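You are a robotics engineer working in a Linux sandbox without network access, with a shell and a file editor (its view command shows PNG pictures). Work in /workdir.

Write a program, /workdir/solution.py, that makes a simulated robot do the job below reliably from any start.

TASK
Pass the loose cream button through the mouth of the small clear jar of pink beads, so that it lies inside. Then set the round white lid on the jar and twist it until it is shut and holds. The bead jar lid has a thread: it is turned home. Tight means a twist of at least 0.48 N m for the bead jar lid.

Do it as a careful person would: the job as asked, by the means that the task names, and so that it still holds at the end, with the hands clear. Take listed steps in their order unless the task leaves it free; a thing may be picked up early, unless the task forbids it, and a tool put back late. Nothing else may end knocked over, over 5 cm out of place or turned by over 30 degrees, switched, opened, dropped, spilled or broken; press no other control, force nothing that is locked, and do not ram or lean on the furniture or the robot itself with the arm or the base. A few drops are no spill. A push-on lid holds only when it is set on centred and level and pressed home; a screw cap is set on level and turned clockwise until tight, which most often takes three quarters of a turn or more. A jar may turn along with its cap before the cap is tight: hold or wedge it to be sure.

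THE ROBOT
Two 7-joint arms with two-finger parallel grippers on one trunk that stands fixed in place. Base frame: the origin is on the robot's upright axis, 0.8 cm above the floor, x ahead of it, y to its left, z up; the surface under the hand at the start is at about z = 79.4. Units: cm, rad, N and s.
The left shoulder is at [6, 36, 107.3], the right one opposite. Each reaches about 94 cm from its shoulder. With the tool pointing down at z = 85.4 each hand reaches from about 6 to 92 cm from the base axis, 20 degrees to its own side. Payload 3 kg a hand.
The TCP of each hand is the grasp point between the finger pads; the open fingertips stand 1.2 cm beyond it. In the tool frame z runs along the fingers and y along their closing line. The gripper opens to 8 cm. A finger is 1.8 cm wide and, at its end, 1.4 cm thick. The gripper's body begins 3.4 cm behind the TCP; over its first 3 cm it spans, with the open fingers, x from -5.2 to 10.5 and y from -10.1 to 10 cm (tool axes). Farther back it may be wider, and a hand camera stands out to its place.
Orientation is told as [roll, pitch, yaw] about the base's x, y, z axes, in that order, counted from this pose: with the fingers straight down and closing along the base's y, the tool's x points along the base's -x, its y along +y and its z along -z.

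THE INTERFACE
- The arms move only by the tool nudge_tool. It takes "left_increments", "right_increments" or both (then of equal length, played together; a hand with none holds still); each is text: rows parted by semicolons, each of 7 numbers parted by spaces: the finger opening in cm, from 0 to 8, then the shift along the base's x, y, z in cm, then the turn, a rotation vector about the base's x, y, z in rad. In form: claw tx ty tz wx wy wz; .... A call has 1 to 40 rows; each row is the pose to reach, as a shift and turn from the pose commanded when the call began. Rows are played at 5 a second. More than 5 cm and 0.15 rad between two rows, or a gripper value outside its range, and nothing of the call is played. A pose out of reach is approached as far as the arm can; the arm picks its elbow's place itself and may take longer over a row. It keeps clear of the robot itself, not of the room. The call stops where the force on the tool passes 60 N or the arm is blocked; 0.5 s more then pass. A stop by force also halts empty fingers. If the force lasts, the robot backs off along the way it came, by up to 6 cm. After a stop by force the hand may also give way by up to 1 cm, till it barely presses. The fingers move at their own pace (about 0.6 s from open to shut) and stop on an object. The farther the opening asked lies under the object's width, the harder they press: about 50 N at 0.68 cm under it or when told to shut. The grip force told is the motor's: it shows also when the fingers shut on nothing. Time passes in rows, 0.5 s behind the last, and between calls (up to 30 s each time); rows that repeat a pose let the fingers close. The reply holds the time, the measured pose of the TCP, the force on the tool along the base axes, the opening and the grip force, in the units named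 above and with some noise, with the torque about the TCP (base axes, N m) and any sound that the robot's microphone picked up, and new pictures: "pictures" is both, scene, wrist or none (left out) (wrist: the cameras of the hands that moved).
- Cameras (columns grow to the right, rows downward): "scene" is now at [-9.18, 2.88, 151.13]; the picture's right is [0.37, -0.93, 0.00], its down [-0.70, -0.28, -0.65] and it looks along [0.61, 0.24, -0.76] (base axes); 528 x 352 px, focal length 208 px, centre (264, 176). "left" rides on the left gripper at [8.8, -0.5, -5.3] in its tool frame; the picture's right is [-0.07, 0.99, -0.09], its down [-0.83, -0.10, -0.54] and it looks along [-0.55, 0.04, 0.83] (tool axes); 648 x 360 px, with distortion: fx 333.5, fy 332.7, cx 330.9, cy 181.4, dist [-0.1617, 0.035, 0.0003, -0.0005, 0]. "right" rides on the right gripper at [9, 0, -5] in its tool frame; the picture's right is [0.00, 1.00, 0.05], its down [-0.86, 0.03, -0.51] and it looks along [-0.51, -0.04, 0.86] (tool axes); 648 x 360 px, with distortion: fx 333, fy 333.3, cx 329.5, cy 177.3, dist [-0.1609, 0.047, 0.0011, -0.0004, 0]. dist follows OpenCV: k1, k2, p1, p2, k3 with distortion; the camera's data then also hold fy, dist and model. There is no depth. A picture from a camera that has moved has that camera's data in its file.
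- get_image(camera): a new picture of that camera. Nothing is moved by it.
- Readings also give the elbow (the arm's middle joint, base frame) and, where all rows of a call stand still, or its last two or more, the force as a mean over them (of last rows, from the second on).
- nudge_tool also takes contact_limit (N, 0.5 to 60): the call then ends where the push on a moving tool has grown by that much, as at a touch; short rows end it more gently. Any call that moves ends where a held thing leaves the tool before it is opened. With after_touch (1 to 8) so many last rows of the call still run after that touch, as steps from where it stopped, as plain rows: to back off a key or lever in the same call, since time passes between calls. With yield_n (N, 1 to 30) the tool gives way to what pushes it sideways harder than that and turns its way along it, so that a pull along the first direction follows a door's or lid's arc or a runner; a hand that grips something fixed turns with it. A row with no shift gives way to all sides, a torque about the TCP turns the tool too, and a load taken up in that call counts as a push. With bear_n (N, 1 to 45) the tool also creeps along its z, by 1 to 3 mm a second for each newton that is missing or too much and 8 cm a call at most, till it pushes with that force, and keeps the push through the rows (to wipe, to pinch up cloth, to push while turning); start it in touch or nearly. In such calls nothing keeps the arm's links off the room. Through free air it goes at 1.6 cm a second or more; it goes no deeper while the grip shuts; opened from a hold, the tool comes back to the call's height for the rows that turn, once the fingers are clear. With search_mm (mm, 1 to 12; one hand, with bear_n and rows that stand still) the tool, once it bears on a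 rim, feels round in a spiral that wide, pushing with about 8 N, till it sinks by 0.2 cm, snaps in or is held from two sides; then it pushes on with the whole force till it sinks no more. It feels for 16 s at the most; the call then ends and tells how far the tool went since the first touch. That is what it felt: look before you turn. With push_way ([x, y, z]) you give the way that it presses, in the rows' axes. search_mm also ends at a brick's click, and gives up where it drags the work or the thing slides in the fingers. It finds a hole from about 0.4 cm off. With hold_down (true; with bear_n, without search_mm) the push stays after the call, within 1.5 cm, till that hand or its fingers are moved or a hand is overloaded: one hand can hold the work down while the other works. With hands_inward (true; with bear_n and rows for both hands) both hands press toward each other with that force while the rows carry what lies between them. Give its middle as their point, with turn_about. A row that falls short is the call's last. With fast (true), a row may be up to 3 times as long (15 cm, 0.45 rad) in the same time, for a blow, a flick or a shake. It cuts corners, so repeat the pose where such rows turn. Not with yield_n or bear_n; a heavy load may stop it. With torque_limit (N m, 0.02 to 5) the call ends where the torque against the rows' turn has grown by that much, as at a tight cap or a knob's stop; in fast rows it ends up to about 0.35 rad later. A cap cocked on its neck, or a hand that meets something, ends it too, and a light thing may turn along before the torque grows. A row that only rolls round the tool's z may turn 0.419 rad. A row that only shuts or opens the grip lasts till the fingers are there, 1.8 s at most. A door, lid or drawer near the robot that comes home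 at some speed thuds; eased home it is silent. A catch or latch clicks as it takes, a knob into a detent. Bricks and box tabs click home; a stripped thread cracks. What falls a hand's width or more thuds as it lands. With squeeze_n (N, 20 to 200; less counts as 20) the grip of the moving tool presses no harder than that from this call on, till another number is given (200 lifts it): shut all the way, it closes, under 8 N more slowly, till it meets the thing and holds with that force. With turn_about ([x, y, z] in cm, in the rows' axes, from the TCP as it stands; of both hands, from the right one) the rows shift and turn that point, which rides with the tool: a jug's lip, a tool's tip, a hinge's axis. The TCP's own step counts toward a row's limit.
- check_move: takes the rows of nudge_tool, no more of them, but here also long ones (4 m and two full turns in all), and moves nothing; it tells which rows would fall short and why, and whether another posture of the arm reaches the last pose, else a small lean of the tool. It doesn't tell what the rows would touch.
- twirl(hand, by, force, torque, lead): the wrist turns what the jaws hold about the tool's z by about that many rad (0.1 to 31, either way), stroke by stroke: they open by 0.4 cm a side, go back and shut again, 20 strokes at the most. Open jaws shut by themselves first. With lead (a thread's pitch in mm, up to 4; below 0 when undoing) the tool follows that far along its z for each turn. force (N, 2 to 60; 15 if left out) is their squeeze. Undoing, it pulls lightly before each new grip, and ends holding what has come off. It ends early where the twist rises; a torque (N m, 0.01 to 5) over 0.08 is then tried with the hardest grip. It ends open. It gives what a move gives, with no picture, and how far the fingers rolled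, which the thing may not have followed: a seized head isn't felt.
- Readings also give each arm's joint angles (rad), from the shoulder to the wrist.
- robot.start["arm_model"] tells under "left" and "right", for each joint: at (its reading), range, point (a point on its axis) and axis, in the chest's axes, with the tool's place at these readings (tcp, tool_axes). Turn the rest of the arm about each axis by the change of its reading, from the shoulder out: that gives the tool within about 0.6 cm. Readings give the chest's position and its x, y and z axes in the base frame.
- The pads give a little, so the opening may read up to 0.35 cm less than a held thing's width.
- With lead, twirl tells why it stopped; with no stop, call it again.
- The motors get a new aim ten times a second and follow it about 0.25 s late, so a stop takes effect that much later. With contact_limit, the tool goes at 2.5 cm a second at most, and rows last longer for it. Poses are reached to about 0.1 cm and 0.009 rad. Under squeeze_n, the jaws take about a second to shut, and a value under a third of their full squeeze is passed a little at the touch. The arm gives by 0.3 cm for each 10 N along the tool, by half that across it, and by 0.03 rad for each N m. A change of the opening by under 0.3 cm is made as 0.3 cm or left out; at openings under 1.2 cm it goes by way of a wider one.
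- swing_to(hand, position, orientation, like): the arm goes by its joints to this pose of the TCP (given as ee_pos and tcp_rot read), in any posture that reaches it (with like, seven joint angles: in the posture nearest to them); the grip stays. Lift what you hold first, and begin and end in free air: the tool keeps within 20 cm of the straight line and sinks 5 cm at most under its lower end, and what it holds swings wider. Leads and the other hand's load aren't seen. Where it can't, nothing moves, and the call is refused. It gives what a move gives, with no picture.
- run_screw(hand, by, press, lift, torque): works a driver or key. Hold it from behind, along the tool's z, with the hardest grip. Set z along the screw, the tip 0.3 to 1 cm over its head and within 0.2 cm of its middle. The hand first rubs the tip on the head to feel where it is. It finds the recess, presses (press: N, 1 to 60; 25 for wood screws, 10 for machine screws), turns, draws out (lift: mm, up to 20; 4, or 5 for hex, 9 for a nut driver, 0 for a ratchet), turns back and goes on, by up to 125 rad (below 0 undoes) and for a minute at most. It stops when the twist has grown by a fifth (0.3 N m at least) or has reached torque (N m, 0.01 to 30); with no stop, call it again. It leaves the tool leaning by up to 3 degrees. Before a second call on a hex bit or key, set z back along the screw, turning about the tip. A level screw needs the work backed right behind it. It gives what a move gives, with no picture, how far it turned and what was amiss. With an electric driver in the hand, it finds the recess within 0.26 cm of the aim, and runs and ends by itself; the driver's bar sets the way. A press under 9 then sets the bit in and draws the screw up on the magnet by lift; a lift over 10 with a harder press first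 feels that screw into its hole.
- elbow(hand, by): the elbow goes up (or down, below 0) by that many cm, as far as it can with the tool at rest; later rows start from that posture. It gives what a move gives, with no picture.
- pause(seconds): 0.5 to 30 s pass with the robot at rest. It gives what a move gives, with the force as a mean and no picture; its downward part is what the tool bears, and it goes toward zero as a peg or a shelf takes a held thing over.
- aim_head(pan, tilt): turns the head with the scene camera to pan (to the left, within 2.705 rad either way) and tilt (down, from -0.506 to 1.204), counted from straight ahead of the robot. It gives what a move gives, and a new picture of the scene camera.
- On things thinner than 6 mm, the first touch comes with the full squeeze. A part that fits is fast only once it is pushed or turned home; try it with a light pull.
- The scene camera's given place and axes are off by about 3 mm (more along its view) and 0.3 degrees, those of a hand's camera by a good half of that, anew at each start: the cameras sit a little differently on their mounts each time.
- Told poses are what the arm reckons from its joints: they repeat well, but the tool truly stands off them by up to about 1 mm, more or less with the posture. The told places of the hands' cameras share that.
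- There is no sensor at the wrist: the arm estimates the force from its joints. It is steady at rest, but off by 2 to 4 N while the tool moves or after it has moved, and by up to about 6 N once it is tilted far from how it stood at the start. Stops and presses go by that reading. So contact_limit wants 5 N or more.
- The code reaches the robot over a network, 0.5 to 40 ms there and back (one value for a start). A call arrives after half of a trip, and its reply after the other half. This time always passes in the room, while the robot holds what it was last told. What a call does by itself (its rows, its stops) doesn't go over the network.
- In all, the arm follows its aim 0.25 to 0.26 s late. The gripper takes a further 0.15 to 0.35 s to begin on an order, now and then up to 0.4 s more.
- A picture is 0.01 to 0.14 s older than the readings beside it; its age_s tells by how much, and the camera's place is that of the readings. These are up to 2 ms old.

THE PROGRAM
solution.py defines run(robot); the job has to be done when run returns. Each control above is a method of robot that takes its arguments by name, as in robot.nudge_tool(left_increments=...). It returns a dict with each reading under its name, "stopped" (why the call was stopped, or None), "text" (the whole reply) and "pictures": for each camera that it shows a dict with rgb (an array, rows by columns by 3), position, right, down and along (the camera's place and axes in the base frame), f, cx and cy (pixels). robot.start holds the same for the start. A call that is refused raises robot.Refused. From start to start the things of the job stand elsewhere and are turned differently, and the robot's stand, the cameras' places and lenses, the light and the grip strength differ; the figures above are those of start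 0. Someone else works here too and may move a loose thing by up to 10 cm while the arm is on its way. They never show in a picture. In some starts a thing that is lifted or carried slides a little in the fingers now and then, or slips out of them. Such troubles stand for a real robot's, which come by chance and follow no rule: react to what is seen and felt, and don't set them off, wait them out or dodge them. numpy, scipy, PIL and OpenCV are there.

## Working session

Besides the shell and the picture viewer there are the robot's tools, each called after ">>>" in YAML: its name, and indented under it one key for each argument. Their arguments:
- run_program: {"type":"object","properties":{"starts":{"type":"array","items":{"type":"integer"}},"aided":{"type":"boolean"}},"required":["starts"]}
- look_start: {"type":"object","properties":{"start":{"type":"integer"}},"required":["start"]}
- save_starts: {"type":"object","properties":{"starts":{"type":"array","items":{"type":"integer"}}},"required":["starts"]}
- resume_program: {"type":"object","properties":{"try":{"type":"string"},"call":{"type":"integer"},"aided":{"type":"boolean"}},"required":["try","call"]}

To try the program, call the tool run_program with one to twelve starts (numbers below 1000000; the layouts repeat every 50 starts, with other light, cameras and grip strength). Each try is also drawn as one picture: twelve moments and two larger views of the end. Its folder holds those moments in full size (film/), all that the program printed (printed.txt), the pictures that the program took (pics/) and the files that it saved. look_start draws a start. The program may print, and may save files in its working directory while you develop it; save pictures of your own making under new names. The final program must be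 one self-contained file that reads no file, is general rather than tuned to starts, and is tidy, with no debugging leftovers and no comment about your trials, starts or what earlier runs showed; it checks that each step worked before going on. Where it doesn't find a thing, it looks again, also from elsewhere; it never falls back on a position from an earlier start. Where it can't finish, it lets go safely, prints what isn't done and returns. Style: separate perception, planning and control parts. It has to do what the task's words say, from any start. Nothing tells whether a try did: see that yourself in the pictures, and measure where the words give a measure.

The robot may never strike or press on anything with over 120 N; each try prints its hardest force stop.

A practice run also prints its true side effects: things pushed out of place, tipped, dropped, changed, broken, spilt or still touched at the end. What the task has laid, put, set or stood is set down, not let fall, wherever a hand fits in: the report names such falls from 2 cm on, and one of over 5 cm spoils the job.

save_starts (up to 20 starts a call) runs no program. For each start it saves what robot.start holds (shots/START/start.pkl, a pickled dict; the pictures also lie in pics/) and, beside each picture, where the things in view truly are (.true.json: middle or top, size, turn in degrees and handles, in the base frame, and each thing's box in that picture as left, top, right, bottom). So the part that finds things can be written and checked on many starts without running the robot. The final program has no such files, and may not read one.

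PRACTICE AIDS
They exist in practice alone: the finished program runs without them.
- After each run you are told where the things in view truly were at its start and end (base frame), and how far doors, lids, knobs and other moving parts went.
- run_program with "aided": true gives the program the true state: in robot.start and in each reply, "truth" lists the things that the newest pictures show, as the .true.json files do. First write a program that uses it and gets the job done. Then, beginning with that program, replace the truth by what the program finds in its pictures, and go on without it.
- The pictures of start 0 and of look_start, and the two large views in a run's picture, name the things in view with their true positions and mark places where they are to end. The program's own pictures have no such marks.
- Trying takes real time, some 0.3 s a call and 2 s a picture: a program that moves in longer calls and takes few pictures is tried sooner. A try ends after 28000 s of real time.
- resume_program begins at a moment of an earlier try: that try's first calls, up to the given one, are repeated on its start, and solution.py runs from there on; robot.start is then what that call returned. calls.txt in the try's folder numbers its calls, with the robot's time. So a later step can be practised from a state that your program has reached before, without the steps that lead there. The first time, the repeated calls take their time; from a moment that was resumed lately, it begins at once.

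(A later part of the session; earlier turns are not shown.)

```bash
cd /workdir && cat src/a_head.py src/d_ctrl.py
```

```text
"""Put the cream button into the bead jar, then screw the white lid on tight.

The hands' cameras find the things. One hand lets the button in at the jar's
mouth, one seats the lid and turns it home; then one hand holds the jar from
the side while the other tightens the lid against a measured twist.

Units are cm, rad, N and N m, in the robot's base frame. The file has four
parts: geometry, perception, planning and control.
"""
from dataclasses import dataclass, field, replace
from functools import partial
from itertools import product

import cv2
import numpy as np
from scipy import ndimage, optimize
from scipy.spatial.transform import Rotation

# =============================================================================
# Geometry
# =============================================================================

UP = np.array([0.0, 0.0, 1.0])
FINGERS_DOWN = np.diag([-1.0, 1.0, -1.0])
FINGERTIP = 1.2                 # beyond the TCP
PAD_HALF_WIDTH = 0.9
WIDE_OPEN = 8.0
WORK_AREA = ((12.0, -75.0), (88.0, 75.0))
CROSSING_HEIGHT = 9.5           # above the table; clears the jar wherever it stands
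LID_GRIP_DEPTH = 0.9            # of the fingertips below the lid's top
PAD_GIVE = 0.13                 # a held thing is this much wider than the opening reads
NECK_DEPTH = 0.23               # of its radius: a centred lid sinks this far over the neck unturned
SEATED_DEPTH = 0.165            # of its radius: a lid that is cocked on the rim lies less deep
SEATING_PLAY = 0.13             # between the spots at which the lid is tried on the neck
TURN_HOME = 4.4                 # nearly three quarters of a turn; the rest is done with the jar held
TWIST_STROKE = 0.36             # turn of the tightening hand in one grip
TWIST_ENOUGH = 0.6              # the 0.48 N m asked for, and the error of the reading
TWIST_AIM = 0.75
ATTEMPTS = 10                   # at each step
GRASP_LEANS = (0.0, 0.18, 0.35, 0.5, 0.65)
SURVEY_SHIFTS = ((0, 0, 0), (6, 5, -5), (-3, -5, -8))

# Rough radii, used until a thing has been measured.
ROUGH_RADIUS = {"button": 1.1, "lid": 2.65, "jar": 2.65}
# Heights as multiples of the thing's radius; the jar is as wide as its lid.
HEIGHT_PER_RADIUS = {"button": 0.3, "lid": 0.46, "jar": 2.52}


def heading(angle):
    return np.array([np.cos(angle), np.sin(angle), 0.0])


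def spokes(count):
    """Level unit vectors, evenly spread round the circle."""
    return np.array([heading(2 * np.pi * k / count) for k in range(count)])


def at(xy, z):
    return np.array([xy[0], xy[1], z])


def level_distance(a, b):
    return float(np.hypot(a[0] - b[0], a[1] - b[1]))


@dataclass(frozen=True)
class Pose:
    """A tool pose whose closing line is level.

    yaw is not wrapped, so it also tells which way round the wrist has gone.
    lean tips the tool about the closing line; above 0 the camera rises.
    """
    position: np.ndarray
    yaw: float
    lean: float = 0.0

    @classmethod
    def placing(cls, tool_point, target, yaw, lean=0.0):
        """The pose that puts a point of the tool frame at `target`."""
        pose = cls(np.array(target, float), yaw, lean)
        return pose.shifted(-pose.axes @ tool_point)

    @property
    def axes(self):
        return Rotation.from_euler("yz", [self.lean, self.yaw]).as_matrix() @ FINGERS_DOWN

    @property
    def fingertip_height(self):
        return self.position[2] - FINGERTIP * np.cos(self.lean) - PAD_HALF_WIDTH * abs(np.sin(self.lean))

    def shifted(self, shift):
        return replace(self, position=self.position + shift)

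    def at_height(self, z):
        return replace(self, position=at(self.position, z))

    def to_base(self, tool_points):
        return self.position + np.asarray(tool_points) @ self.axes.T

    def steps_to(self, goal, stride, turn):
        """Evenly spaced poses from here to `goal`, without this one."""
        shift, yaw, lean = goal.position - self.position, goal.yaw - self.yaw, goal.lean - self.lean
        count = int(np.ceil(max(np.linalg.norm(shift) / stride, np.hypot(yaw, lean) / turn, 1)))
        return [Pose(self.position + part * shift, self.yaw + part * yaw, self.lean + part * lean)
                for part in np.arange(1, count + 1) / count]


@dataclass
class Thing:
    """An upright cylinder."""
    kind: str
    xy: np.ndarray
    radius: float
    foot: float
    height: float

    @classmethod
    def of_kind(cls, kind, xy, foot, radius=None):
        radius = radius or ROUGH_RADIUS[kind]
        return cls(kind, np.array(xy[:2]), radius, foot, HEIGHT_PER_RADIUS[kind] * radius)

    @property
    def top(self):
        return self.foot + self.height

    @property
    def opening(self):
        """How far the fingers open to go round the thing."""
        return min(2 * self.radius + 1.8, WIDE_OPEN)

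    def resize(self, radius):
        self.radius, self.height = radius, HEIGHT_PER_RADIUS[self.kind] * radius


@dataclass
class Scene:
    """What is known of the table and of the things on it."""
    table: float = None
    button: Thing = None
    lid: Thing = None
    jar: Thing = None
    middle: np.ndarray = None                   # of the bare part of the table
    glasses: list = field(default_factory=list)
    lost: list = field(default_factory=list)    # things, at places where they were not found
    lid_seated: bool = False

    @property
    def jar_is_covered(self):
        return self.lid.foot > self.table + self.jar.height / 2

    def lose(self, thing):
        """Forget where a thing is, but not its size."""
        self.lost.append(thing)
        setattr(self, thing.kind, None)

    def misses(self, kind):
        return [thing for thing in self.lost if thing.kind == kind]

    def models(self, kind):
        """What to look for when a thing's place is not known; a lost lid may lie on the jar."""
        misses = self.misses(kind)
        on_table = replace(misses[-1], foot=self.table) if misses else Thing.of_kind(kind, (0, 0), self.table)
        if kind != "lid" or not misses:
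            return [on_table]
        if self.lid_seated:
            return [misses[-1]]
        rim = self.table + HEIGHT_PER_RADIUS["jar"] * on_table.radius
        return [on_table, replace(on_table, foot=rim - NECK_DEPTH * on_table.radius / 2)]

    def shift_level(self, by):
        """Correct the height of the table and of all that is on it."""
        self.table += by
        for thing in self.obstacles():
            thing.foot += by

    def obstacles(self):
        return [thing for thing in (self.button, self.lid, self.jar, *self.glasses) if thing]

    def beside(self, thing):
        """The obstacles other than the thing itself and what it lies on or in."""
        return [other for other in self.obstacles()
                if level_distance(other.xy, thing.xy) > max(other.radius, thing.radius)]


# =============================================================================
# Control
# =============================================================================

class Setback(Exception):
    """A step has not worked."""


class Link:
    """The robot, with its newest readings."""

    def __init__(self, robot):
        self.robot, self.readings = robot, dict(robot.start)

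    def call(self, control, **arguments):
        try:
            reply = getattr(self.robot, control)(**arguments)
        except self.robot.Refused as refusal:
            raise Setback(f"{control} was refused: {refusal}") from refusal
        self.readings.update(reply)
        dev_reply(control, arguments, reply)  # DEV
        return reply


class Arm:
    """One arm with its gripper and its camera."""

    def __init__(self, link, hand):
        self.link, self.hand = link, hand
        self.yaw = 0.0                      # as last commanded, not wrapped
        self.opening = WIDE_OPEN            # as last commanded
        self.camera_error = np.zeros(2)     # along and across the hand's heading, once measured
        self.dead_ends = 0                  # places that it could not reach in the present step
        self.build = Build(hand, link.readings, self.pose.position, self.axes)

    def read(self, name):
        return np.array(self.link.readings[f"{self.hand}_{name}"], float)

    @property
    def axes(self):
        return Rotation.from_euler("xyz", self.read("tcp_rot")).as_matrix() @ FINGERS_DOWN

    @property
    def pose(self):
        _, lean, yaw = self.read("tcp_rot")
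        return Pose(self.read("ee_pos"), np.unwrap([self.yaw, yaw])[1], lean)

    @property
    def gap(self):
        return float(self.read("finger_gap"))

    @property
    def holding(self):
        return self.opening == 0 and self.gap > 0.15

    def twist_about(self, axis):
        """The torque on the hand about an upright axis."""
        lever = self.pose.position - at(axis, 0.0)
        return float(self.read("ft_torque")[2] + np.cross(lever / 100, self.read("contact_force"))[2])

    def look(self):
        self.link.call("pause", seconds=0.5)
        picture = self.link.call("get_image", camera=self.hand)["pictures"][self.hand]
        return View(picture, self.pose.position, self.axes, self.gap)

    def _rows(self, poses):
        rows = [[self.opening, *(pose.position - self.pose.position),
                 *Rotation.from_matrix(pose.axes @ self.axes.T).as_rotvec()] for pose in poses]
        return {f"{self.hand}_increments": "; ".join(" ".join(f"{v:.4f}" for v in row) for row in rows)}

    def _steps(self, corners, stride, turn):
        legs = zip([self.pose, *corners], corners)
        return [step for start, end in legs for step in start.steps_to(end, stride, turn)]

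    def can_follow(self, corners):
        reply = self.link.call("check_move", **self._rows(self._steps(corners, 15.0, 0.6)))
        return "every row is in reach" in reply["text"]

    def play(self, poses, **options):
        """Run through closely spaced poses; tell why that stopped, if it did."""
        for first in range(0, len(poses), 20):
            reply = self.link.call("nudge_tool", **self._rows(poses[first:first + 20]), **options)
            self.yaw = self.pose.yaw
            if reply["stopped"]:
                return reply["stopped"]
            if "out of reach" in reply["text"]:
                raise self.dead_end("falls short of its goal")
        return None

    def move(self, *corners, **options):
        """Go straight from corner to corner; nothing may be in the way."""
        pace = (2.0, 0.1) if self.holding else (4.0, 0.13)
        stopped = self.play(self._steps(corners, *pace), **options)
        if stopped:
            raise Setback(stopped)

    def dead_end(self, why):
        self.dead_ends += 1
        return Setback(f"the {self.hand} hand {why}")

    def swing_to(self, goal):
        """Go by the joints, into an easy posture."""
        stopped = self.link.call("swing_to", hand=self.hand, position=goal.position.tolist(),
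                                 orientation=[0.0, goal.lean, goal.yaw], like=self.build.easy_posture)["stopped"]
        self.yaw = goal.yaw
        if stopped:
            raise Setback(stopped)

    def move_gently(self, goal):
        self.move(goal, contact_limit=10)

    def settle_on(self, goal):
        """Take out what is left of the error after a move."""
        for _ in range(3):
            if level_distance(self.pose.position, goal.position) > 0.03:
                self.move(goal)

    def lower(self, onto, force=6.0):
        """Sink slowly toward a pose below; tell whether something was touched."""
        stopped = self.play(self._steps([onto], 0.15, 0.1), contact_limit=force)
        if stopped and "as much as was asked" not in stopped:
            raise Setback(stopped)
        return bool(stopped)

    def rise(self, by):
        self.move(self.pose.shifted(by * UP))

    def end_press(self):
        """Take back the arm's aim, which a press leaves up to a centimetre below the hand."""
        self.play([self.pose.shifted(UP)])

    def turn_about(self, axis, angle):
        """Turn on by a small angle about an upright axis, and stand till the forces are steady."""
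        row = f"{self.opening:.2f} 0 0 0 0 0 {angle:.4f}"
        pivot = [*map(float, axis - self.pose.position[:2]), 0.0]
        reply = self.link.call("nudge_tool", **{f"{self.hand}_increments": "; ".join([row] * 4)}, turn_about=pivot)
        if reply["stopped"]:
            raise Setback(reply["stopped"])

    def stand(self, **options):
        row = f"{self.opening:.2f} 0 0 0 0 0 0"
        self.link.call("nudge_tool", **{f"{self.hand}_increments": "; ".join([row] * 3)}, **options)

    def set_fingers(self, opening, **options):
        self.opening = min(opening, WIDE_OPEN)
        self.stand(**options)

    def ease_open(self):
        """Take off the squeeze first, then open by small steps."""
        gap = self.gap
        for more in (0.05, 0.4, 0.8):
            self.set_fingers(gap + more)

    def grip(self, thing, force):
        self.set_fingers(0.0, squeeze_n=force)
        self.check_grip(thing)

    def check_grip(self, thing):
        if abs(self.gap + PAD_GIVE - 2 * thing.radius) > 0.3 + 0.1 * thing.radius:
            raise Setback(f"the {thing.kind} is not between the fingers (they are {self.gap:.2f} cm apart)")


class Job:
    """The steps of the task."""

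    def __init__(self, robot):
        self.link = Link(robot)
        self.arms = [Arm(self.link, hand) for hand in ("left", "right")]
        self.scene = Scene()
        self.surveys = 0
        self.button_taken = False
        self.seat_height = None     # of the lid, before it is turned
        self.turned = 0.0
        self.way_back = {}  # for each arm that is at a thing: how to put it down or let go of it

    def run(self):
        steps = [("putting the button into the jar", self.put_button_in),
                 ("setting the lid on the jar", self.seat_lid),
                 ("turning the lid home", self.turn_lid_home),
                 ("tightening the lid", self.tighten_lid)]
        while steps and self.attempt(*steps[0]):
            steps.pop(0)
        self.attempt("taking the hands away", self.rest_arms)
        print("Not done: " + ", ".join(name for name, _ in steps) if steps else "The job is done.")

    def attempt(self, name, step):
        for arm in self.arms:
            arm.dead_ends = 0
        for _ in range(ATTEMPTS):
            try:
                self.let_go()
                step()
                print("   ok:", name, self.link.readings["clock"])  # DEV
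                return True
            except Exception as setback:  # Whatever has gone wrong, the hands are to let go first.
                if not isinstance(setback, Setback): import traceback; print("BUG", traceback.format_exc())  # DEV
                print(f"Setback in {name}: {setback}")
        return False

    # ---- Getting about ------------------------------------------------------

    def route(self, arm, goal, start=None):
        return route(arm.build.shape(WIDE_OPEN), start or arm.pose, goal, self.scene)
< truncated lines 388-516 >
...grasp

    @staticmethod
    def check_in_place(arm, thing, tolerance):
        if not shows_in_place(arm.look(), thing, tolerance):
            raise Setback(f"the {thing.kind} does not show where the hand expects it")

    def pick_up(self, arm, thing, force):
        """Grip a thing where the fingers are; give the middle of its underside in the tool frame."""
        self.way_back[arm] = partial(self.set_down, arm, thing, arm.pose)
        arm.grip(thing, force)
        thing.resize((arm.gap + PAD_GIVE) / 2)
        return (at(thing.xy, thing.foot) - arm.pose.position) @ arm.axes * (1, 0, 1)

    def set_down(self, arm, thing, place):
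        """Bring the hand to `place` and let go of the thing there, unless it has slipped out."""
        arm.set_fingers(0.0)
        if arm.holding:
            if level_distance(arm.pose.position, place.position) > 0.5:
                arm.move(*self.route(arm, place)[:-1])
            arm.lower(place.shifted(-0.6 * UP), force=7.0)
        thing.xy, thing.foot = arm.pose.position[:2], self.scene.table
        arm.ease_open()

    def release_jar(self, arm):
        """Let go of the jar or of its lid; if it clings to a pad, set it back and rub it off."""
        for rub in (0.0, 0.4, 0.6, 0.8):
            if rub:
                arm.set_fingers(0.0, squeeze_n=20)
            arm.ease_open()
            if rub:
                place = arm.pose
                arm.move(place.shifted(rub * heading(place.yaw)))
                arm.move(place)
            before, gap = arm.look(), arm.gap
            arm.set_fingers(gap + 1.2)
            if not has_shifted(before, arm.look(), self.scene.lid, arm.axes[:, 1] * (arm.gap - gap) / 2):
                return
            print("   !! clings")  # DEV

    def release_lid(self, arm):
        if arm.holding:
            self.release_jar(arm)
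        arm.end_press()

    # ---- The button ---------------------------------------------------------

    def put_button_in(self):
        scene = self.scene
        if self.button_taken and self.sees_button_inside():
            return
        self.survey("jar", "lid", "button")
        button, jar = scene.button, scene.jar
        arm = self.carrier_for(button)
        self.locate(arm, jar)
        self.locate(arm, button)
        grasp = self.reach_for(arm, button)
        self.check_in_place(arm, button, 0.8)
        if not arm.lower(grasp.shifted(-1.2 * UP)):
            raise Setback("the fingers do not meet the table")
        if not self.button_taken:
            scene.shift_level(arm.pose.fingertip_height - scene.table)
        arm.rise(0.08)
        held = self.pick_up(arm, button, 20)
        self.button_taken = True

        self.locate(arm, jar)
        arm.check_grip(button)
        yaw = free_yaw(arm.build, arm.pose.yaw, scene)
        on_rim = Pose.placing((held[0], 0.0, FINGERTIP), at(jar.xy, jar.top), yaw)
        self.travel(arm, on_rim.shifted(1.5 * UP))
        arm.settle_on(on_rim.shifted(1.5 * UP))
        self.check_in_place(arm, jar, 1.5)
        if not arm.lower(on_rim.shifted(-1.3 * UP), force=5.0):
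            raise Setback("the fingers do not meet the jar's rim")
        arm.rise(0.3)
        del self.way_back[arm]
        arm.set_fingers(arm.gap + 0.6)
        button.xy = jar.xy
        dev_check("rim", jar, scene.table)  # DEV
        if not self.sees_button_inside():
            raise Setback("the button does not show in the jar")

    def sees_button_inside(self):
        self.survey("jar")
        scene, arm = self.scene, self.arm_at(self.scene.jar)
        self.locate(arm, scene.jar)
        inside = shows_button_inside(arm.look(), scene.jar, scene.button or scene.models("button")[0])
        if inside:
            scene.button = None
        return inside

    def arm_at(self, thing):
        """The arm that is at work near a thing, unless the other one reaches it much better."""
        def effort(arm):
            return arm.dead_ends, arm.build.strain(thing.xy) + (level_distance(arm.pose.position, thing.xy) > 12.0)

        arm = min(self.arms, key=effort)
        self.rest_arms(but=arm)
        return arm

    # ---- The lid ------------------------------------------------------------

    def seat_lid(self):
        scene = self.scene
        self.survey("jar", "lid")
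        lid, jar = scene.lid, scene.jar
        arm = self.carrier_for(lid)
        if not self.lid_lies_ready(arm):
            held = self.take_lid(arm, self.reach_for(arm, lid))
            if scene.jar_is_covered and self.lid_has_caught(arm):
                self.leave_lid_on_jar(arm, held, least_depth=0.0)
                return
            self.right_lid(arm, held)
        dev_flip(self, arm)  # DEV
        jar.resize(lid.radius)
        self.locate(arm, jar)
        grasp = self.reach_for(arm, lid, leans=[0.0])
        self.check_in_place(arm, lid, 0.8)
        held = self.take_lid(arm, grasp)
        jar.xy = jar.xy + dev_offset()  # DEV
        self.lower_onto_neck(arm, held)
        self.leave_lid_on_jar(arm, held, least_depth=SEATED_DEPTH)

    def lid_lies_ready(self, arm):
        """Measure the lid's place; tell whether it lies on the table, top up, with room for the hand."""
        scene = self.scene
        self.locate(arm, scene.lid)
        return (not scene.jar_is_covered and not shows_hollow(arm.look(), scene.lid)
                and bool(top_grasps(arm.build, scene.lid, scene, leans=[0.0])))

    def take_lid(self, arm, grasp):
        if arm.lower(grasp) and arm.pose.position[2] > grasp.position[2] + 0.35:
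            raise Setback("the fingers have come down on the lid")
        held = self.pick_up(arm, self.scene.lid, 40)
        self.scene.jar.resize(self.scene.lid.radius)
        return held

    def right_lid(self, arm, held):
        """Take a fallen lid to a free spot, and turn it over there if it lies on its back."""
        lid = self.scene.lid
        for spot, yaw, way in turnover_spots(arm.build, self.scene)[:25]:
            if arm.can_follow(self.route(arm, way[0]) + way[1:]):
                break
        else:
            raise arm.dead_end("finds no free spot for the lid")
        print("   !! spot", spot, round(yaw, 2), [round(pose.lean, 2) for pose in way[::2]])  # DEV
        self.way_back[arm] = partial(self.set_down, arm, lid, Pose.placing(held, spot, yaw, arm.pose.lean))
        self.let_go()
        if self.lid_lies_ready(arm):
            return
        strokes = [transposed(stroke, at(lid.xy, lid.foot), yaw) for stroke in turnover_strokes(arm.build, lid)]
        self.travel(arm, strokes[0][1])
        for grasp, *aloft, release in strokes:
            arm.set_fingers(lid.opening)
            arm.move_gently(grasp)
            self.way_back[arm] = partial(self.set_down, arm, lid, release)
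            arm.grip(lid, 25)
            arm.move(*aloft)
            self.let_go()
        if not self.lid_lies_ready(arm):
            raise Setback("the lid still lies on its back")

    def lower_onto_neck(self, arm, held):
        """Set the lid on the jar's rim at one spot after another, till it sinks over the neck."""
        jar, lid = self.scene.jar, self.scene.lid
        on_rim = Pose.placing(held, at(jar.xy, jar.top), free_yaw(arm.build, arm.pose.yaw, self.scene))
        self.travel(arm, on_rim.shifted(1.2 * UP))
        for offset in (np.zeros(3), *SEATING_PLAY * spokes(6)):
            arm.check_grip(lid)
            self.check_in_place(arm, jar, 1.5)
            arm.settle_on(on_rim.shifted(offset).at_height(arm.pose.position[2]))
            if not arm.lower(on_rim.shifted(offset - 2 * NECK_DEPTH * lid.radius * UP)):
                raise Setback("the lid does not meet the jar")
            print("   touch", offset[:2], np.round(arm.pose.position - on_rim.position, 2), arm.read("contact_force"))  # DEV
            if on_rim.position[2] - arm.pose.position[2] > SEATED_DEPTH * lid.radius or self.lid_has_caught(arm):
                return
        raise Setback("the lid does not go over the jar's neck")

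    def lid_has_caught(self, arm):
        """Lift the lid a little; if the jar comes along, set it down again."""
        before, start = arm.look(), arm.pose
        arm.rise(0.8)
        caught = has_shifted(before, arm.look(), self.scene.jar, arm.pose.position - start.position)
        if caught:
            arm.lower(start.shifted(-0.3 * UP))
        return caught

    def leave_lid_on_jar(self, arm, held, least_depth):
        """Let go of the lid, and feel whether it lies round the neck."""
        scene, jar, lid = self.scene, self.scene.jar, self.scene.lid
        lid.xy, lid.foot = arm.pose.to_base(held)[:2], jar.top - NECK_DEPTH * lid.radius
        self.seat_height, self.turned = lid.foot, 0.0
        self.way_back[arm] = partial(self.release_lid, arm)
        self.let_go()
        self.feel_lid_top(arm)
        if jar.top - lid.foot < least_depth * lid.radius:
            raise Setback("the lid lies on the rim, not round the neck")
        jar.xy, scene.lid_seated = lid.xy, True
        self.seat_height = max(self.seat_height, lid.foot)

    def feel_lid_top(self, arm):
        """Measure the lid's height by a light press of the fingertips on its middle."""
        scene, lid = self.scene, self.scene.lid
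        above = Pose(at(lid.xy, lid.top + FINGERTIP + 1.2), arm.pose.yaw)
        arm.move(arm.pose.at_height(above.position[2]), above)
        arm.set_fingers(0.5)
        if not arm.lower(above.at_height(scene.jar.top - 0.4 + FINGERTIP)):
            scene.lose(lid)
            scene.lid_seated = False
            raise Setback("the lid is not on the jar")
        lid.foot = arm.pose.fingertip_height - lid.height
        print("   lid below rim", round(scene.jar.top - lid.foot, 2), round((scene.jar.top - lid.foot) / lid.radius, 3))  # DEV
        arm.rise(1.0)

    def locate_closed_jar(self):
        """Find the jar anew, by its lid; give the arm that has looked."""
        self.survey("lid")
        arm = self.arm_at(self.scene.lid)
        self.locate(arm, self.scene.lid)
        self.scene.jar.xy = self.scene.lid.xy
        return arm

    def turn_lid_home(self):
        """Turn the lid down its thread from above, bearing on it so that the jar stands still."""
        if not self.scene.lid_seated:
            self.seat_lid()
        arm, lid = self.locate_closed_jar(), self.scene.lid
        first, last = turning_arc(arm.build, self.scene)
        if first - last < 0.3:
            raise arm.dead_end("has no room to turn the lid")
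        while self.turned < TURN_HOME - 0.01:
            stroke = min(first - last, TURN_HOME / 2, TURN_HOME - self.turned)
            arm.set_fingers(lid.opening)
            self.travel(arm, Pose(at(lid.xy, lid.top - LID_GRIP_DEPTH + FINGERTIP), first))
            self.way_back[arm] = partial(self.release_lid, arm)
            arm.grip(lid, 40)
            before = arm.pose
            self.turned += stroke
            arm.move(replace(before, yaw=before.yaw - stroke), bear_n=15)
            lid.foot += arm.pose.position[2] - before.position[2]
            print("   stroke", np.round(arm.pose.position - before.position, 2), arm.read("contact_force"))  # DEV
            self.let_go()
        self.feel_lid_top(arm)
        if lid.foot > self.seat_height - 0.12:
            self.scene.lid_seated = False
            raise Setback("the thread has not drawn the lid down")

    def tighten_lid(self):
        """Hold the jar with one hand and twist the lid tight with the other."""
        self.locate_closed_jar()
        self.rest_arms()
        jar, lid = self.scene.jar, self.scene.lid
        holder, hold, twister, twist = self.plan_tightening()
        self.come_beside(holder, hold.poses(jar.xy)[0])
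        self.check_in_place(holder, lid, 1.0)
        self.close_in(holder, *hold.poses(jar.xy), release=partial(self.release_jar, holder))
        holder.grip(jar, 200)
        beside, wound_up = twist.poses(jar.xy, TWIST_STROKE / 2)
        self.come_beside(twister, beside)
        self.close_in(twister, beside, wound_up, release=twister.ease_open)
        twists = [self.twist_stroke(holder, twister)]
        # The jar may slip round in the holding fingers for a while before it holds.
        while len(twists) < 16 and twists[-1] < TWIST_AIM and np.sum(np.array(twists) > TWIST_ENOUGH) < 2:
            twister.ease_open()
            twister.set_fingers(lid.opening)
            twister.move_gently(wound_up)
            twists.append(self.twist_stroke(holder, twister))
        if max(twists) < TWIST_ENOUGH:
            raise Setback("the lid does not get tight")
        self.let_go()
        self.check_in_place(holder, lid, 1.5)
        print(f"The lid is tightened with {max(twists):.2f} N m.")

    def plan_tightening(self):
        options = [(merit, holder, hold, twister, twist)
                   for holder, twister in (self.arms, self.arms[::-1])
                   for merit, hold, twist in tightening_grasps(holder.build, twister.build, self.scene)]
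        axis = self.scene.jar.xy
        for _, holder, hold, twister, twist in sorted(options, key=lambda option: -option[0]):
            ways = ((holder, hold.poses(axis)),
                    (twister, twist.poses(axis, TWIST_STROKE / 2) + twist.poses(axis, -TWIST_STROKE / 2)[1:]))
            if all(arm.can_follow(self.route(arm, poses[0]) + poses[1:]) for arm, poses in ways):
                print("   plan", round(_, 2), holder.hand, np.round([*vars(hold).values(), *vars(twist).values()], 2))  # DEV
                return holder, hold, twister, twist
        raise Setback("the hands cannot both get at the jar")

    def come_beside(self, arm, beside):
        arm.set_fingers(WIDE_OPEN)
        self.travel(arm, beside)

    def close_in(self, arm, beside, grasp, release):
        def back_off():
            if arm.holding:
                release()
            arm.set_fingers(WIDE_OPEN)
            arm.move(beside)

        self.way_back[arm] = back_off
        arm.move_gently(grasp)
        arm.settle_on(grasp)

    def twist_stroke(self, holder, twister):
        """Turn the lid on in small steps; give the greatest twist that both hands have felt."""
        axis = self.scene.jar.xy
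        idle = [arm.twist_about(axis) for arm in (holder, twister)]
        twister.grip(self.scene.lid, 200)
        turned, twist, most = 0.0, 0.0, 0.0
        while turned < TWIST_STROKE and twist < TWIST_AIM:
            step = 0.03 if twist < 0.3 else 0.012
            twister.turn_about(axis, -step)
            turned += step
            felt = [idle[0] - holder.twist_about(axis), twister.twist_about(axis) - idle[1]]
            print("%.2f/%.2f" % tuple(felt), end=" ")  # DEV
            twist = min(felt)
            most = max(most, twist)
        print(holder.gap, twister.gap, holder.read("grasp_force"), holder.read("contact_force"))  # DEV
        return most


def run(robot):
    Job(robot).run()
```

```bash
cd /workdir && sed -n 195,345p src/d_ctrl.py
```

```text
                print("   ok:", name, self.link.readings["clock"])  # DEV
                return True
            except Exception as setback:  # Whatever has gone wrong, the hands are to let go first.
                if not isinstance(setback, Setback): import traceback; print("BUG", traceback.format_exc())  # DEV
                print(f"Setback in {name}: {setback}")
        return False

    # ---- Getting about ------------------------------------------------------

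    def route(self, arm, goal, start=None):
        return route(arm.build.shape(WIDE_OPEN), start or arm.pose, goal, self.scene)

    def travel(self, arm, goal):
        """Cross over the things, then come down among them with care."""
        *crossing, _ = self.route(arm, goal)
        arm.move(*crossing)
        if crossing[-1].position[2] > goal.position[2]:
            arm.move_gently(goal)

    def rest_arms(self, but=None):
        for arm in self.arms:
            rest = rest_pose(arm.build)
            if arm is but or np.linalg.norm(arm.pose.position - rest.position) < 1.0:
                continue
            if self.scene.table is None:
                arm.rise(max(rest.position[2] - 6.0 - arm.pose.position[2], 0.0))
            else:
                self.travel(arm, drawn_back(arm.build, arm.pose, self.scene))
            try:
                arm.swing_to(rest)
            except Setback:
                arm.move(rest)

    def let_go(self):
        """Put down what is carried and draw the hands back from the things."""
        for arm in reversed(list(self.way_back)):
            self.way_back[arm]()
            del self.way_back[arm]

    # ---- Finding things -----------------------------------------------------

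    def survey(self, *needed):
        """Look over the whole table, unless the places of these things are known."""
        scene = self.scene
        if all(getattr(scene, kind) for kind in needed):
            return
        self.rest_arms()
        shift = SURVEY_SHIFTS[self.surveys % len(SURVEY_SHIFTS)]
        self.surveys += 1
        views = []
        for poses in survey_poses([arm.build for arm in self.arms], shift):
            # The hand that goes outward moves first.
            for arm, pose in sorted(zip(self.arms, poses), key=lambda pair: -abs(pair[1].position[1])):
                arm.opening = WIDE_OPEN
                arm.move(pose)
                views.append(arm.look())
        if scene.table is None:
            scene.table = table_height(views)
        scene.glasses = find_glasses(views, scene.table)
        for kind in needed:
            if getattr(scene, kind) is None:
                away_from = scene.obstacles() if kind == "button" else ()
                thing = find_anywhere(views, scene.models(kind), away_from, scene.misses(kind))
                if thing is None:
                    raise Setback(f"the {kind} is nowhere to be seen")
                setattr(scene, kind, thing)
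        if scene.middle is None:
            scene.middle = np.mean([getattr(scene, kind).xy for kind in needed], 0)
        print("   survey", round(scene.table, 2), [(t.kind, t.xy) for t in scene.obstacles()])  # DEV

    def way_to_look(self, arm, thing, yaw, higher=0.0):
        """Corners of a way that ends with the camera right over a thing."""
        pose = arm.build.looking_from(at(thing.xy, self.scene.table + 19.0 + higher), yaw, 0.15)
        *crossing, _ = self.route(arm, pose)
        return [*crossing, pose.shifted(UP * rise_to_clear(arm.build.shape(WIDE_OPEN), [pose], self.scene))]

    def sight(self, arm, thing, yaw):
        """Bring the camera right over a thing, which may have been moved; tell where it shows."""
        higher = 0.0
        for _ in range(5):
            arm.move(*self.way_to_look(arm, thing, yaw, higher))
            view = arm.look()
            xy = find_near(view, thing, 2.0)
            if xy is None:
                xy = find_near(view, thing, 13.0)
            if xy is None:
                if higher:
                    break
                higher = 14.0
            elif higher or level_distance(xy, thing.xy) > 0.8:
                thing.xy, higher = xy, 0.0
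            else:
                outline = fit_outline(view, replace(thing, xy=xy))
                if outline:
                    thing.radius = outline[1]
                    return outline[0]
                break
        self.scene.lose(thing)
        raise Setback(f"the {thing.kind} is no longer where it was")

    def locate(self, arm, thing):
        """Measure a thing's place; the first time from opposite sides, for the camera's own error."""
        bearing = arm.build.bearing(thing.xy)
        sides = sorted((bearing - np.pi / 2, bearing + np.pi / 2), key=lambda yaw: abs(yaw - arm.pose.yaw))
        yaws = [yaw for yaw in sides if arm.can_follow(self.way_to_look(arm, thing, yaw))]
        if not yaws:
            raise arm.dead_end(f"cannot look down on the {thing.kind}")
        frame = np.array([heading(yaws[0])[:2], heading(yaws[0] + np.pi / 2)[:2]])
        seen = self.sight(arm, thing, yaws[0])
        if len(yaws) == 2 and not arm.camera_error.any():
            error = frame @ (seen - self.sight(arm, thing, yaws[1])) / 2
            if np.linalg.norm(error) > 0.7:
                raise Setback(f"the {thing.kind} has moved between two looks")
            arm.camera_error = error
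        thing.xy = seen - arm.camera_error @ frame
        dev_check("locate", thing, arm.camera_error)  # DEV

    # ---- Taking things ------------------------------------------------------

    def carrier_for(self, thing):
        """The arm that is to bring a thing to the jar; the other one makes room."""
        arm = max(self.arms, key=lambda arm: (-arm.dead_ends, merit_as_carrier(arm.build, thing, self.scene)))
        self.rest_arms(but=arm)
        return arm

    def reach_for(self, arm, thing, leans=GRASP_LEANS):
        """Bring the open fingers just over a thing; give the pose for gripping it."""
        jar = self.scene.jar
        arm.set_fingers(thing.opening)
        for _, grasp in top_grasps(arm.build, thing, self.scene, leans)[:20]:
            on_jar = Pose(at(jar.xy, jar.top), free_yaw(arm.build, grasp.yaw, self.scene))
            if arm.can_follow(self.route(arm, grasp) + self.route(arm, on_jar, start=grasp)):
                break
        else:
            raise arm.dead_end(f"has no way to bring the {thing.kind} to the jar")
        print("   grasp", arm.hand, round(_, 2), round(grasp.yaw, 2), grasp.lean)  # DEV
        hover = grasp.shifted(1.8 * UP)
        self.travel(arm, hover)
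        arm.settle_on(hover)
        return grasp

    @staticmethod
    def check_in_place(arm, thing, tolerance):
        if not shows_in_place(arm.look(), thing, tolerance):
            raise Setback(f"the {thing.kind} does not show where the hand expects it")

    def pick_up(self, arm, thing, force):
        """Grip a thing where the fingers are; give the middle of its underside in the tool frame."""
        self.way_back[arm] = partial(self.set_down, arm, thing, arm.pose)
        arm.grip(thing, force)
        thing.resize((arm.gap + PAD_GIVE) / 2)
```

```bash
cd /workdir && cat src/b_perc.py
```

```text
# =============================================================================
# Perception
# =============================================================================

class Grid:
    """A level raster: rows run along the base's x, columns along its y."""

    def __init__(self, low, high, step):
        self.low, self.step = np.array(low, float), step
        xs, ys = (np.arange(a, b + step / 2, step) for a, b in zip(low, high))
        self.xy = np.stack(np.meshgrid(xs, ys, indexing="ij"), -1)
        self.shape = self.xy.shape[:2]

    @classmethod
    def around(cls, xy, half, step):
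        return cls(np.array(xy[:2]) - half, np.array(xy[:2]) + half, step)

    def peaks(self, score, least, apart):
        """Local maxima above `least` as (value, cell), the best first."""
        top = ndimage.maximum_filter(score, 2 * int(apart / self.step) + 1)
        cells = zip(*np.nonzero((score == top) & (score > least)))
        return sorted(((float(score[c]), c) for c in cells), reverse=True)


class View:
    """One picture of a hand's camera, with the camera's pose and lens."""

    def __init__(self, picture, tcp, tool_axes, gap):
        self.image = np.log(picture["rgb"].astype(np.float32) + 8.0)
        self.eye = np.array(picture["position"], float)
        self.axes = np.array([picture[k] for k in ("right", "down", "along")], float)
        self.focal = np.array([picture["f"], picture.get("fy", picture["f"])])
        self.centre = np.array([picture["cx"], picture["cy"]]) - 0.5
        self.dist = picture.get("dist", np.zeros(5))
        self.free = np.ones(self.image.shape[:2], np.uint8)  # 0 where a finger is
        outline = ((-0.15, 1.4), (1.6, 1.4), (-0.15, -2.0), (3.0, -2.0), (3.0, -3.5))
        for side in (-1, 1):
            corners = [(x, side * (gap / 2 + y), z) for x in (-1.1, 1.1) for y, z in outline]
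            pixels, _ = self.project(tcp + np.array(corners) @ tool_axes.T)
            cv2.fillConvexPoly(self.free, cv2.convexHull(pixels.astype(np.int32)), 0)

    def project(self, points):
        """Pixels of points, and whether the lens model holds for them."""
        local = (points - self.eye) @ self.axes.T
        depth = np.maximum(local[..., 2], 0.1)
        x, y = local[..., 0] / depth, local[..., 1] / depth
        in_front = (local[..., 2] > 0.1) & (x * x + y * y < 2.2)
        r2 = np.minimum(x * x + y * y, 2.2)
        k1, k2, p1, p2, k3 = self.dist
        radial = 1 + r2 * (k1 + r2 * (k2 + r2 * k3))
        u = x * radial + 2 * p1 * x * y + p2 * (r2 + 2 * x * x)
        v = y * radial + 2 * p2 * x * y + p1 * (r2 + 2 * y * y)
        return np.stack([u, v], -1) * self.focal + self.centre, in_front

    def sample(self, points):
        """Log colours at a 2-D array of points, and which of them are seen."""
        pixels, in_front = self.project(points)
        pixels = np.clip(pixels, -9999, 9999).astype(np.float32)
        colours = cv2.remap(self.image, pixels, None, cv2.INTER_LINEAR,
                            borderMode=cv2.BORDER_REPLICATE)
        return colours, in_front & (cv2.remap(self.free, pixels, None, cv2.INTER_NEAREST) > 0)

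    def from_above(self, grid, z):
        """The picture laid out on the level plane at height z."""
        return self.sample(np.dstack([grid.xy, np.full(grid.shape, z)]))


def blur(image, sigma):
    return cv2.GaussianBlur(image, (0, 0), sigma)


def brightness(colours):
    return colours.mean(-1)


def pinkness(colours):
    return colours @ np.float32([1.0, -1.3, 0.3])


def yellowness(colours):
    return colours @ np.float32([0.5, 0.5, -1.0])


def creaminess(colours):
    return brightness(colours) + yellowness(colours) - pinkness(colours)


# What sets each thing off from its surroundings, and by how much at least.
LOOKS = {"button": (creaminess, 0.2), "lid": (brightness, 0.25), "jar": (pinkness, 0.06)}


def table_height(views):
    """The height of the level plane on which the pictures agree best."""
    def agreement(z, step):
        grid = Grid(*WORK_AREA, step)
        total, squares, count = (np.zeros(grid.shape) for _ in range(3))
        for view in views:
            colours, seen = view.from_above(grid, z)
            grey = brightness(colours)
            detail = np.tanh((blur(grey, 0.8) - blur(grey, 2.5)) / 0.03) * seen
            total += detail
            squares += detail ** 2
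            count += seen
        return (total ** 2 - squares).sum() / max((squares * (count - 1)).sum(), 1e-6)

    rough = max(np.arange(60.0, 96.0, 1.5), key=lambda z: agreement(z, 1.0))
    heights = rough + np.arange(-1.8, 1.9, 0.3)
    scores = np.array([agreement(z, 0.4) for z in heights])
    weights = np.maximum(scores - np.sort(scores)[-5], 1e-9)
    return float(heights @ weights / weights.sum())


def mosaic(views, grid, z):
    """The mean of the pictures on a level plane, and where any of them sees."""
    total, count = np.zeros(grid.shape + (3,), np.float32), np.zeros(grid.shape, np.float32)
    for view in views:
        colours, seen = view.from_above(grid, z)
        shared = seen & (count > 0)
        if shared.sum() > 200:  # Even out exposure and colour cast.
            colours = colours + np.median(total[shared] / count[shared, None] - colours[shared], 0)
        total += colours * seen[..., None]
        count += seen
    return total / np.maximum(count, 1)[..., None], count > 0


def speckle(views, grid, z):
    """How much the brightness varies in every direction at the scale of a bead, from 0 to 0.5."""
    total, count = np.zeros(grid.shape), np.zeros(grid.shape)
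    for view in views:
        colours, seen = view.from_above(grid, z)
        seen = ndimage.binary_erosion(seen, iterations=int(0.4 / grid.step))
        dx, dy = np.gradient(blur(brightness(colours), 0.15 / grid.step), grid.step)
        weight = seen / (dx * dx + dy * dy + 0.1)  # Strong edges count no more than weak ones.
        xx, xy, yy = (blur(weight * part, 0.35 / grid.step) for part in (dx * dx, dx * dy, dy * dy))
        total += (xx + yy) / 2 - np.hypot((xx - yy) / 2, xy)
        count += blur(seen.astype(float), 0.35 / grid.step)
    return total / np.maximum(count, 0.1)


def blob_score(values, seen, grid, radius):
    """By how much a round patch exceeds its surroundings on nearly all sides."""
    inner, outer = 0.6 * radius, 1.25 * radius + 0.35
    values = np.where(seen, values, np.nan)

    def shifted(offset):
        return ndimage.shift(values, -offset[:2] / grid.step, order=0, cval=np.nan)

    steps = [np.minimum(values, shifted(inner * way)) - shifted(outer * way) for way in spokes(16)]
    return np.sort(np.nan_to_num(steps), 0)[1:6].mean(0)


def find_blobs(views, grid, model):
    """Patches that look like `model`, the best first, as (score, xy, tint).

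    The tint is the patch's colour against the whitest part of the pictures.
    """
    channel, least = LOOKS[model.kind]
    z = model.foot + 0.3 * model.height if model.kind == "jar" else model.top
    colours, seen = mosaic(views, grid, z)
    if not seen.any():
        return []
    values = blur(channel(colours), 0.1 * model.radius / grid.step + 0.5)
    if model.kind == "jar":  # The table may be as pink as the beads, and the button may lie on them.
        cover = cv2.getStructuringElement(cv2.MORPH_ELLIPSE, (2 * int(1.6 / grid.step) + 1,) * 2)
        values = cv2.morphologyEx(values + speckle(views, grid, z), cv2.MORPH_CLOSE, cover)
    score = blob_score(values, seen, grid, model.radius)
    shades = colours[seen]
    white = np.median(shades[brightness(shades) >= np.percentile(brightness(shades), 97)], 0)
    tint = blur(colours, 0.3 * model.radius / grid.step) - white
    blobs = []
    for value, cell in grid.peaks(score, least, 3.0):
        near = np.linalg.norm(grid.xy - grid.xy[cell], axis=2) < model.radius
        blobs.append((value, grid.xy[near & (score > 0.7 * value)].mean(0), tint[cell]))
    return blobs


def likeness(views, thing, tint):
    """How well a patch of this tint passes for the thing, apart from its contrast."""
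    if thing.kind == "jar":  # Pink, neither red nor purple.
        return np.exp(-((pinkness(tint) - 0.22) / 0.2) ** 2 - ((yellowness(tint) - 0.08) / 0.16) ** 2)
    if thing.kind == "button" and (yellowness(tint) < 0.05 or pinkness(tint) > 0.08):
        return 0.0
    nearest = sorted(views, key=lambda view: level_distance(view.eye, thing.xy))[:4]
    return min(sum(fit_disc(view, thing) is not None for view in nearest), 2)


def find_anywhere(views, models, away_from, misses):
    """The thing at its likeliest place in the work area, or None.

    Places where it has been sought in vain count less.
    """
    best, found = 0.0, None
    for model in models:
        for score, xy, tint in find_blobs(views, Grid(*WORK_AREA, 0.2), model)[:8]:
            if all(level_distance(xy, other.xy) > other.radius + 0.5 for other in away_from):
                thing = replace(model, xy=xy)
                doubt = 0.4 ** sum(level_distance(xy, miss.xy) < 2.0 for miss in misses)
                rating = score * doubt * likeness(views, thing, tint)
                if rating > best:
                    best, found = rating, thing
    return found if best > 0.01 else None


def find_near(view, thing, within):
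    """Where the thing shows within so many cm of its known place, or None."""
    grid = Grid.around(thing.xy, within + 2 * thing.radius + 1, 0.1)
    for _, xy, _ in find_blobs([view], grid, thing):
        if level_distance(xy, thing.xy) > within:
            continue
        if thing.kind == "jar":
            return xy
        disc = fit_disc(view, replace(thing, xy=xy))
        if disc:
            return disc[0]
    return None


def fit_disc(view, thing):
    """Centre and radius of a light disc's top face; None if no disc is there."""
    xy, radius = thing.xy, thing.radius
    channel = LOOKS[thing.kind][0]
    pixel = np.linalg.norm(at(xy, thing.top) - view.eye) / view.focal[0]
    for spread in (0.4, 0.2):
        ways = spokes(72)
        # Only the edge that faces away from the camera stands against the background.
        ways = ways[ways[:, :2] @ (view.eye[:2] - xy) < 1.3 * radius]
        radii = radius * np.linspace(1 - spread, 1 + spread, 81)
        colours, seen = view.sample(at(xy, thing.top) + ways[:, None] * radii[:, None])
        sigma = max(3.0, 0.7 * pixel / (radii[1] - radii[0]))
        fall = -ndimage.gaussian_filter1d(np.exp(channel(colours)), sigma, axis=1, order=1, mode="nearest")
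        edge = (xy + ways[:, :2] * radii[fall.argmax(1), None])[seen.all(1)]
        if len(edge) < 24:
            return None
        fit = optimize.least_squares(lambda c: np.linalg.norm(edge - c[:2], axis=1) - c[2],
                                     [*xy, radius], loss="cauchy", f_scale=0.04)
        xy, radius = fit.x[:2], float(fit.x[2])
        if abs(radius / thing.radius - 1) > 0.22:
            return None
    return (xy, radius) if np.mean(np.abs(fit.fun) < 0.03 + 0.015 * radius) > 0.75 else None


def fit_mouth(view, jar):
    """Centre of the concentric rings that the jar's rim shows from above, or None."""
    rings = spokes(90)[:, None] * np.arange(0.68 * jar.radius, 1.04 * jar.radius, 0.02)[:, None]

    def roundness(xy):
        colours, seen = view.sample(rings + at(xy, jar.top))
        fine, broad = (ndimage.gaussian_filter1d(brightness(colours), sigma, axis=1, order=1, mode="nearest")
                       for sigma in (1.3, 6.0))
        profile = (np.tanh((fine - broad) / 0.015) * seen).mean(0)
        return float(np.sqrt((profile ** 2).mean()))

    xy = jar.xy
    for half, step in ((0.8, 0.04), (0.05, 0.01)):
        xy = max(Grid.around(xy, half, step).xy.reshape(-1, 2), key=roundness)
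    print("   mouth", round(roundness(xy), 2), np.round(xy - jar.xy, 2))  # DEV
    return xy if roundness(xy) > 0.17 else None


def fit_outline(view, thing):
    """Exact centre and radius of a thing that is seen from right above, or None."""
    if thing.kind != "jar":
        return fit_disc(view, thing)
    xy = fit_mouth(view, thing)
    return None if xy is None else (xy, thing.radius)


def shows_in_place(view, thing, tolerance):
    """Whether a thing is still at its known place."""
    xy = find_near(view, thing, tolerance + 1.0)
    print("   in place", thing.kind, None if xy is None else xy - thing.xy)  # DEV
    return xy is not None and level_distance(xy, thing.xy) < tolerance


def shows_hollow(view, lid):
    """Whether a lid that is seen from right above lies on its back, with a shade inside its edge."""
    radii = lid.radius * np.linspace(0.6, 1.06, 24)
    colours, _ = view.sample(at(lid.xy, lid.top) + spokes(36)[:, None] * radii[:, None])
    grey = ndimage.gaussian_filter1d(brightness(colours), 1.0, axis=1)
    rise = (grey - np.minimum.accumulate(grey, axis=1)).max(1)
    print("   hollow", round(float(np.median(rise)), 2))  # DEV
    return np.median(rise) > 0.25


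def has_shifted(before, after, thing, shift):
    """Whether the lid or the jar has gone by `shift`, either way, between two pictures."""
    ways, levels = spokes(90), (0.0, 1.0)
    if thing.kind == "jar":  # The lid hides all but the near beads.
        ways, levels = ways[ways[:, :2] @ (before.eye[:2] - thing.xy) > 0], (0.1, 0.3)
    rings = ways[:, None] * thing.radius * np.linspace(0.7, 1.0, 10)[:, None]
    points = np.vstack([rings + at(thing.xy, thing.foot + level * thing.height) for level in levels])
    old, seen_before = before.sample(points)

    def mismatch(offset):
        new, seen = after.sample(points + offset)
        change = brightness(new - old)[seen & seen_before]
        return np.abs(change - np.median(change)).mean() if change.size else np.inf

    print("   shift", thing.kind, ["%.3f" % mismatch(k * shift) for k in (-1, 0, 1)], shift)  # DEV
    return min(mismatch(shift), mismatch(-shift)) < mismatch(0.0)


def shows_button_inside(view, jar, button):
    """Whether a cream patch of the button's size lies on the beads."""
    grid = Grid.around(jar.xy, jar.radius, 0.05)
    colours, seen = view.from_above(grid, jar.foot + 0.5 * jar.height)
    inside = seen & (np.linalg.norm(grid.xy - jar.xy, axis=2) < 0.9 * jar.radius)
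    if not inside.any():
        return False
    colours = blur(colours, 2.0)
    cream = (yellowness(colours) - 2 * pinkness(colours))
    lit = inside & (brightness(colours) > np.percentile(brightness(colours)[inside], 35))
    patch = lit & (cream > np.percentile(cream[lit], 30) + 0.25)
    labels, _ = ndimage.label(ndimage.binary_opening(patch, iterations=2))
    area = max(np.bincount(labels.ravel())[1:], default=0) * grid.step ** 2
    print("   button area", round(area / (np.pi * button.radius ** 2), 2))  # DEV
    return area > 0.25 * np.pi * button.radius ** 2


def find_glasses(views, table):
    """Upright glasses, found by the thin dark circle of their rims."""
    grid = Grid(*WORK_AREA, 0.2)
    kernel = Grid.around((0, 0), 5.6, grid.step).xy
    reach = np.linalg.norm(kernel, axis=2) + 1e-6
    nx, ny = kernel[..., 0] / reach, kernel[..., 1] / reach
    best, size = np.zeros(grid.shape), np.zeros(grid.shape + (2,))
    for height in np.arange(8.0, 12.1, 0.4):
        lines = dark_lines(views, grid, table + height)
        for radius in np.arange(3.3, 5.0, 0.15):
            ring = np.exp(-0.5 * ((reach - radius) / 0.1) ** 2)
            ring /= ring.sum()
            score = sum(cv2.filter2D(part, -1, ring * weight, borderType=cv2.BORDER_CONSTANT)
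                        for part, weight in zip(lines, (nx * nx, 2 * nx * ny, ny * ny)))
            size[score > best] = radius, height
            best = np.maximum(best, score)
    return [Thing("glass", grid.xy[cell], size[cell][0] + 0.4, table, size[cell][1] + 0.6)
            for _, cell in grid.peaks(best, 0.45, 6.0)]


def dark_lines(views, grid, z):
    """Second derivatives of brightness on a level plane, summed over the views."""
    lines, count = np.zeros((3,) + grid.shape, np.float32), np.zeros(grid.shape, np.float32)
    for view in views:
        colours, seen = view.from_above(grid, z)
        seen &= np.linalg.norm(grid.xy - view.eye[:2], axis=2) < 1.2 * (view.eye[2] - z)
        if seen.any():
            grey = blur(brightness(colours), 1.0)
            xx, xy, yy = (cv2.Sobel(grey, -1, k, 2 - k) for k in range(3))
            strength = np.sqrt(xx ** 2 + 2 * xy ** 2 + yy ** 2)
            lines += np.array([xx, xy, yy]) * seen / (strength + 2 * np.median(strength[seen]) + 1e-6)
            count += seen
    return lines / np.sqrt(np.maximum(count, 2))
```

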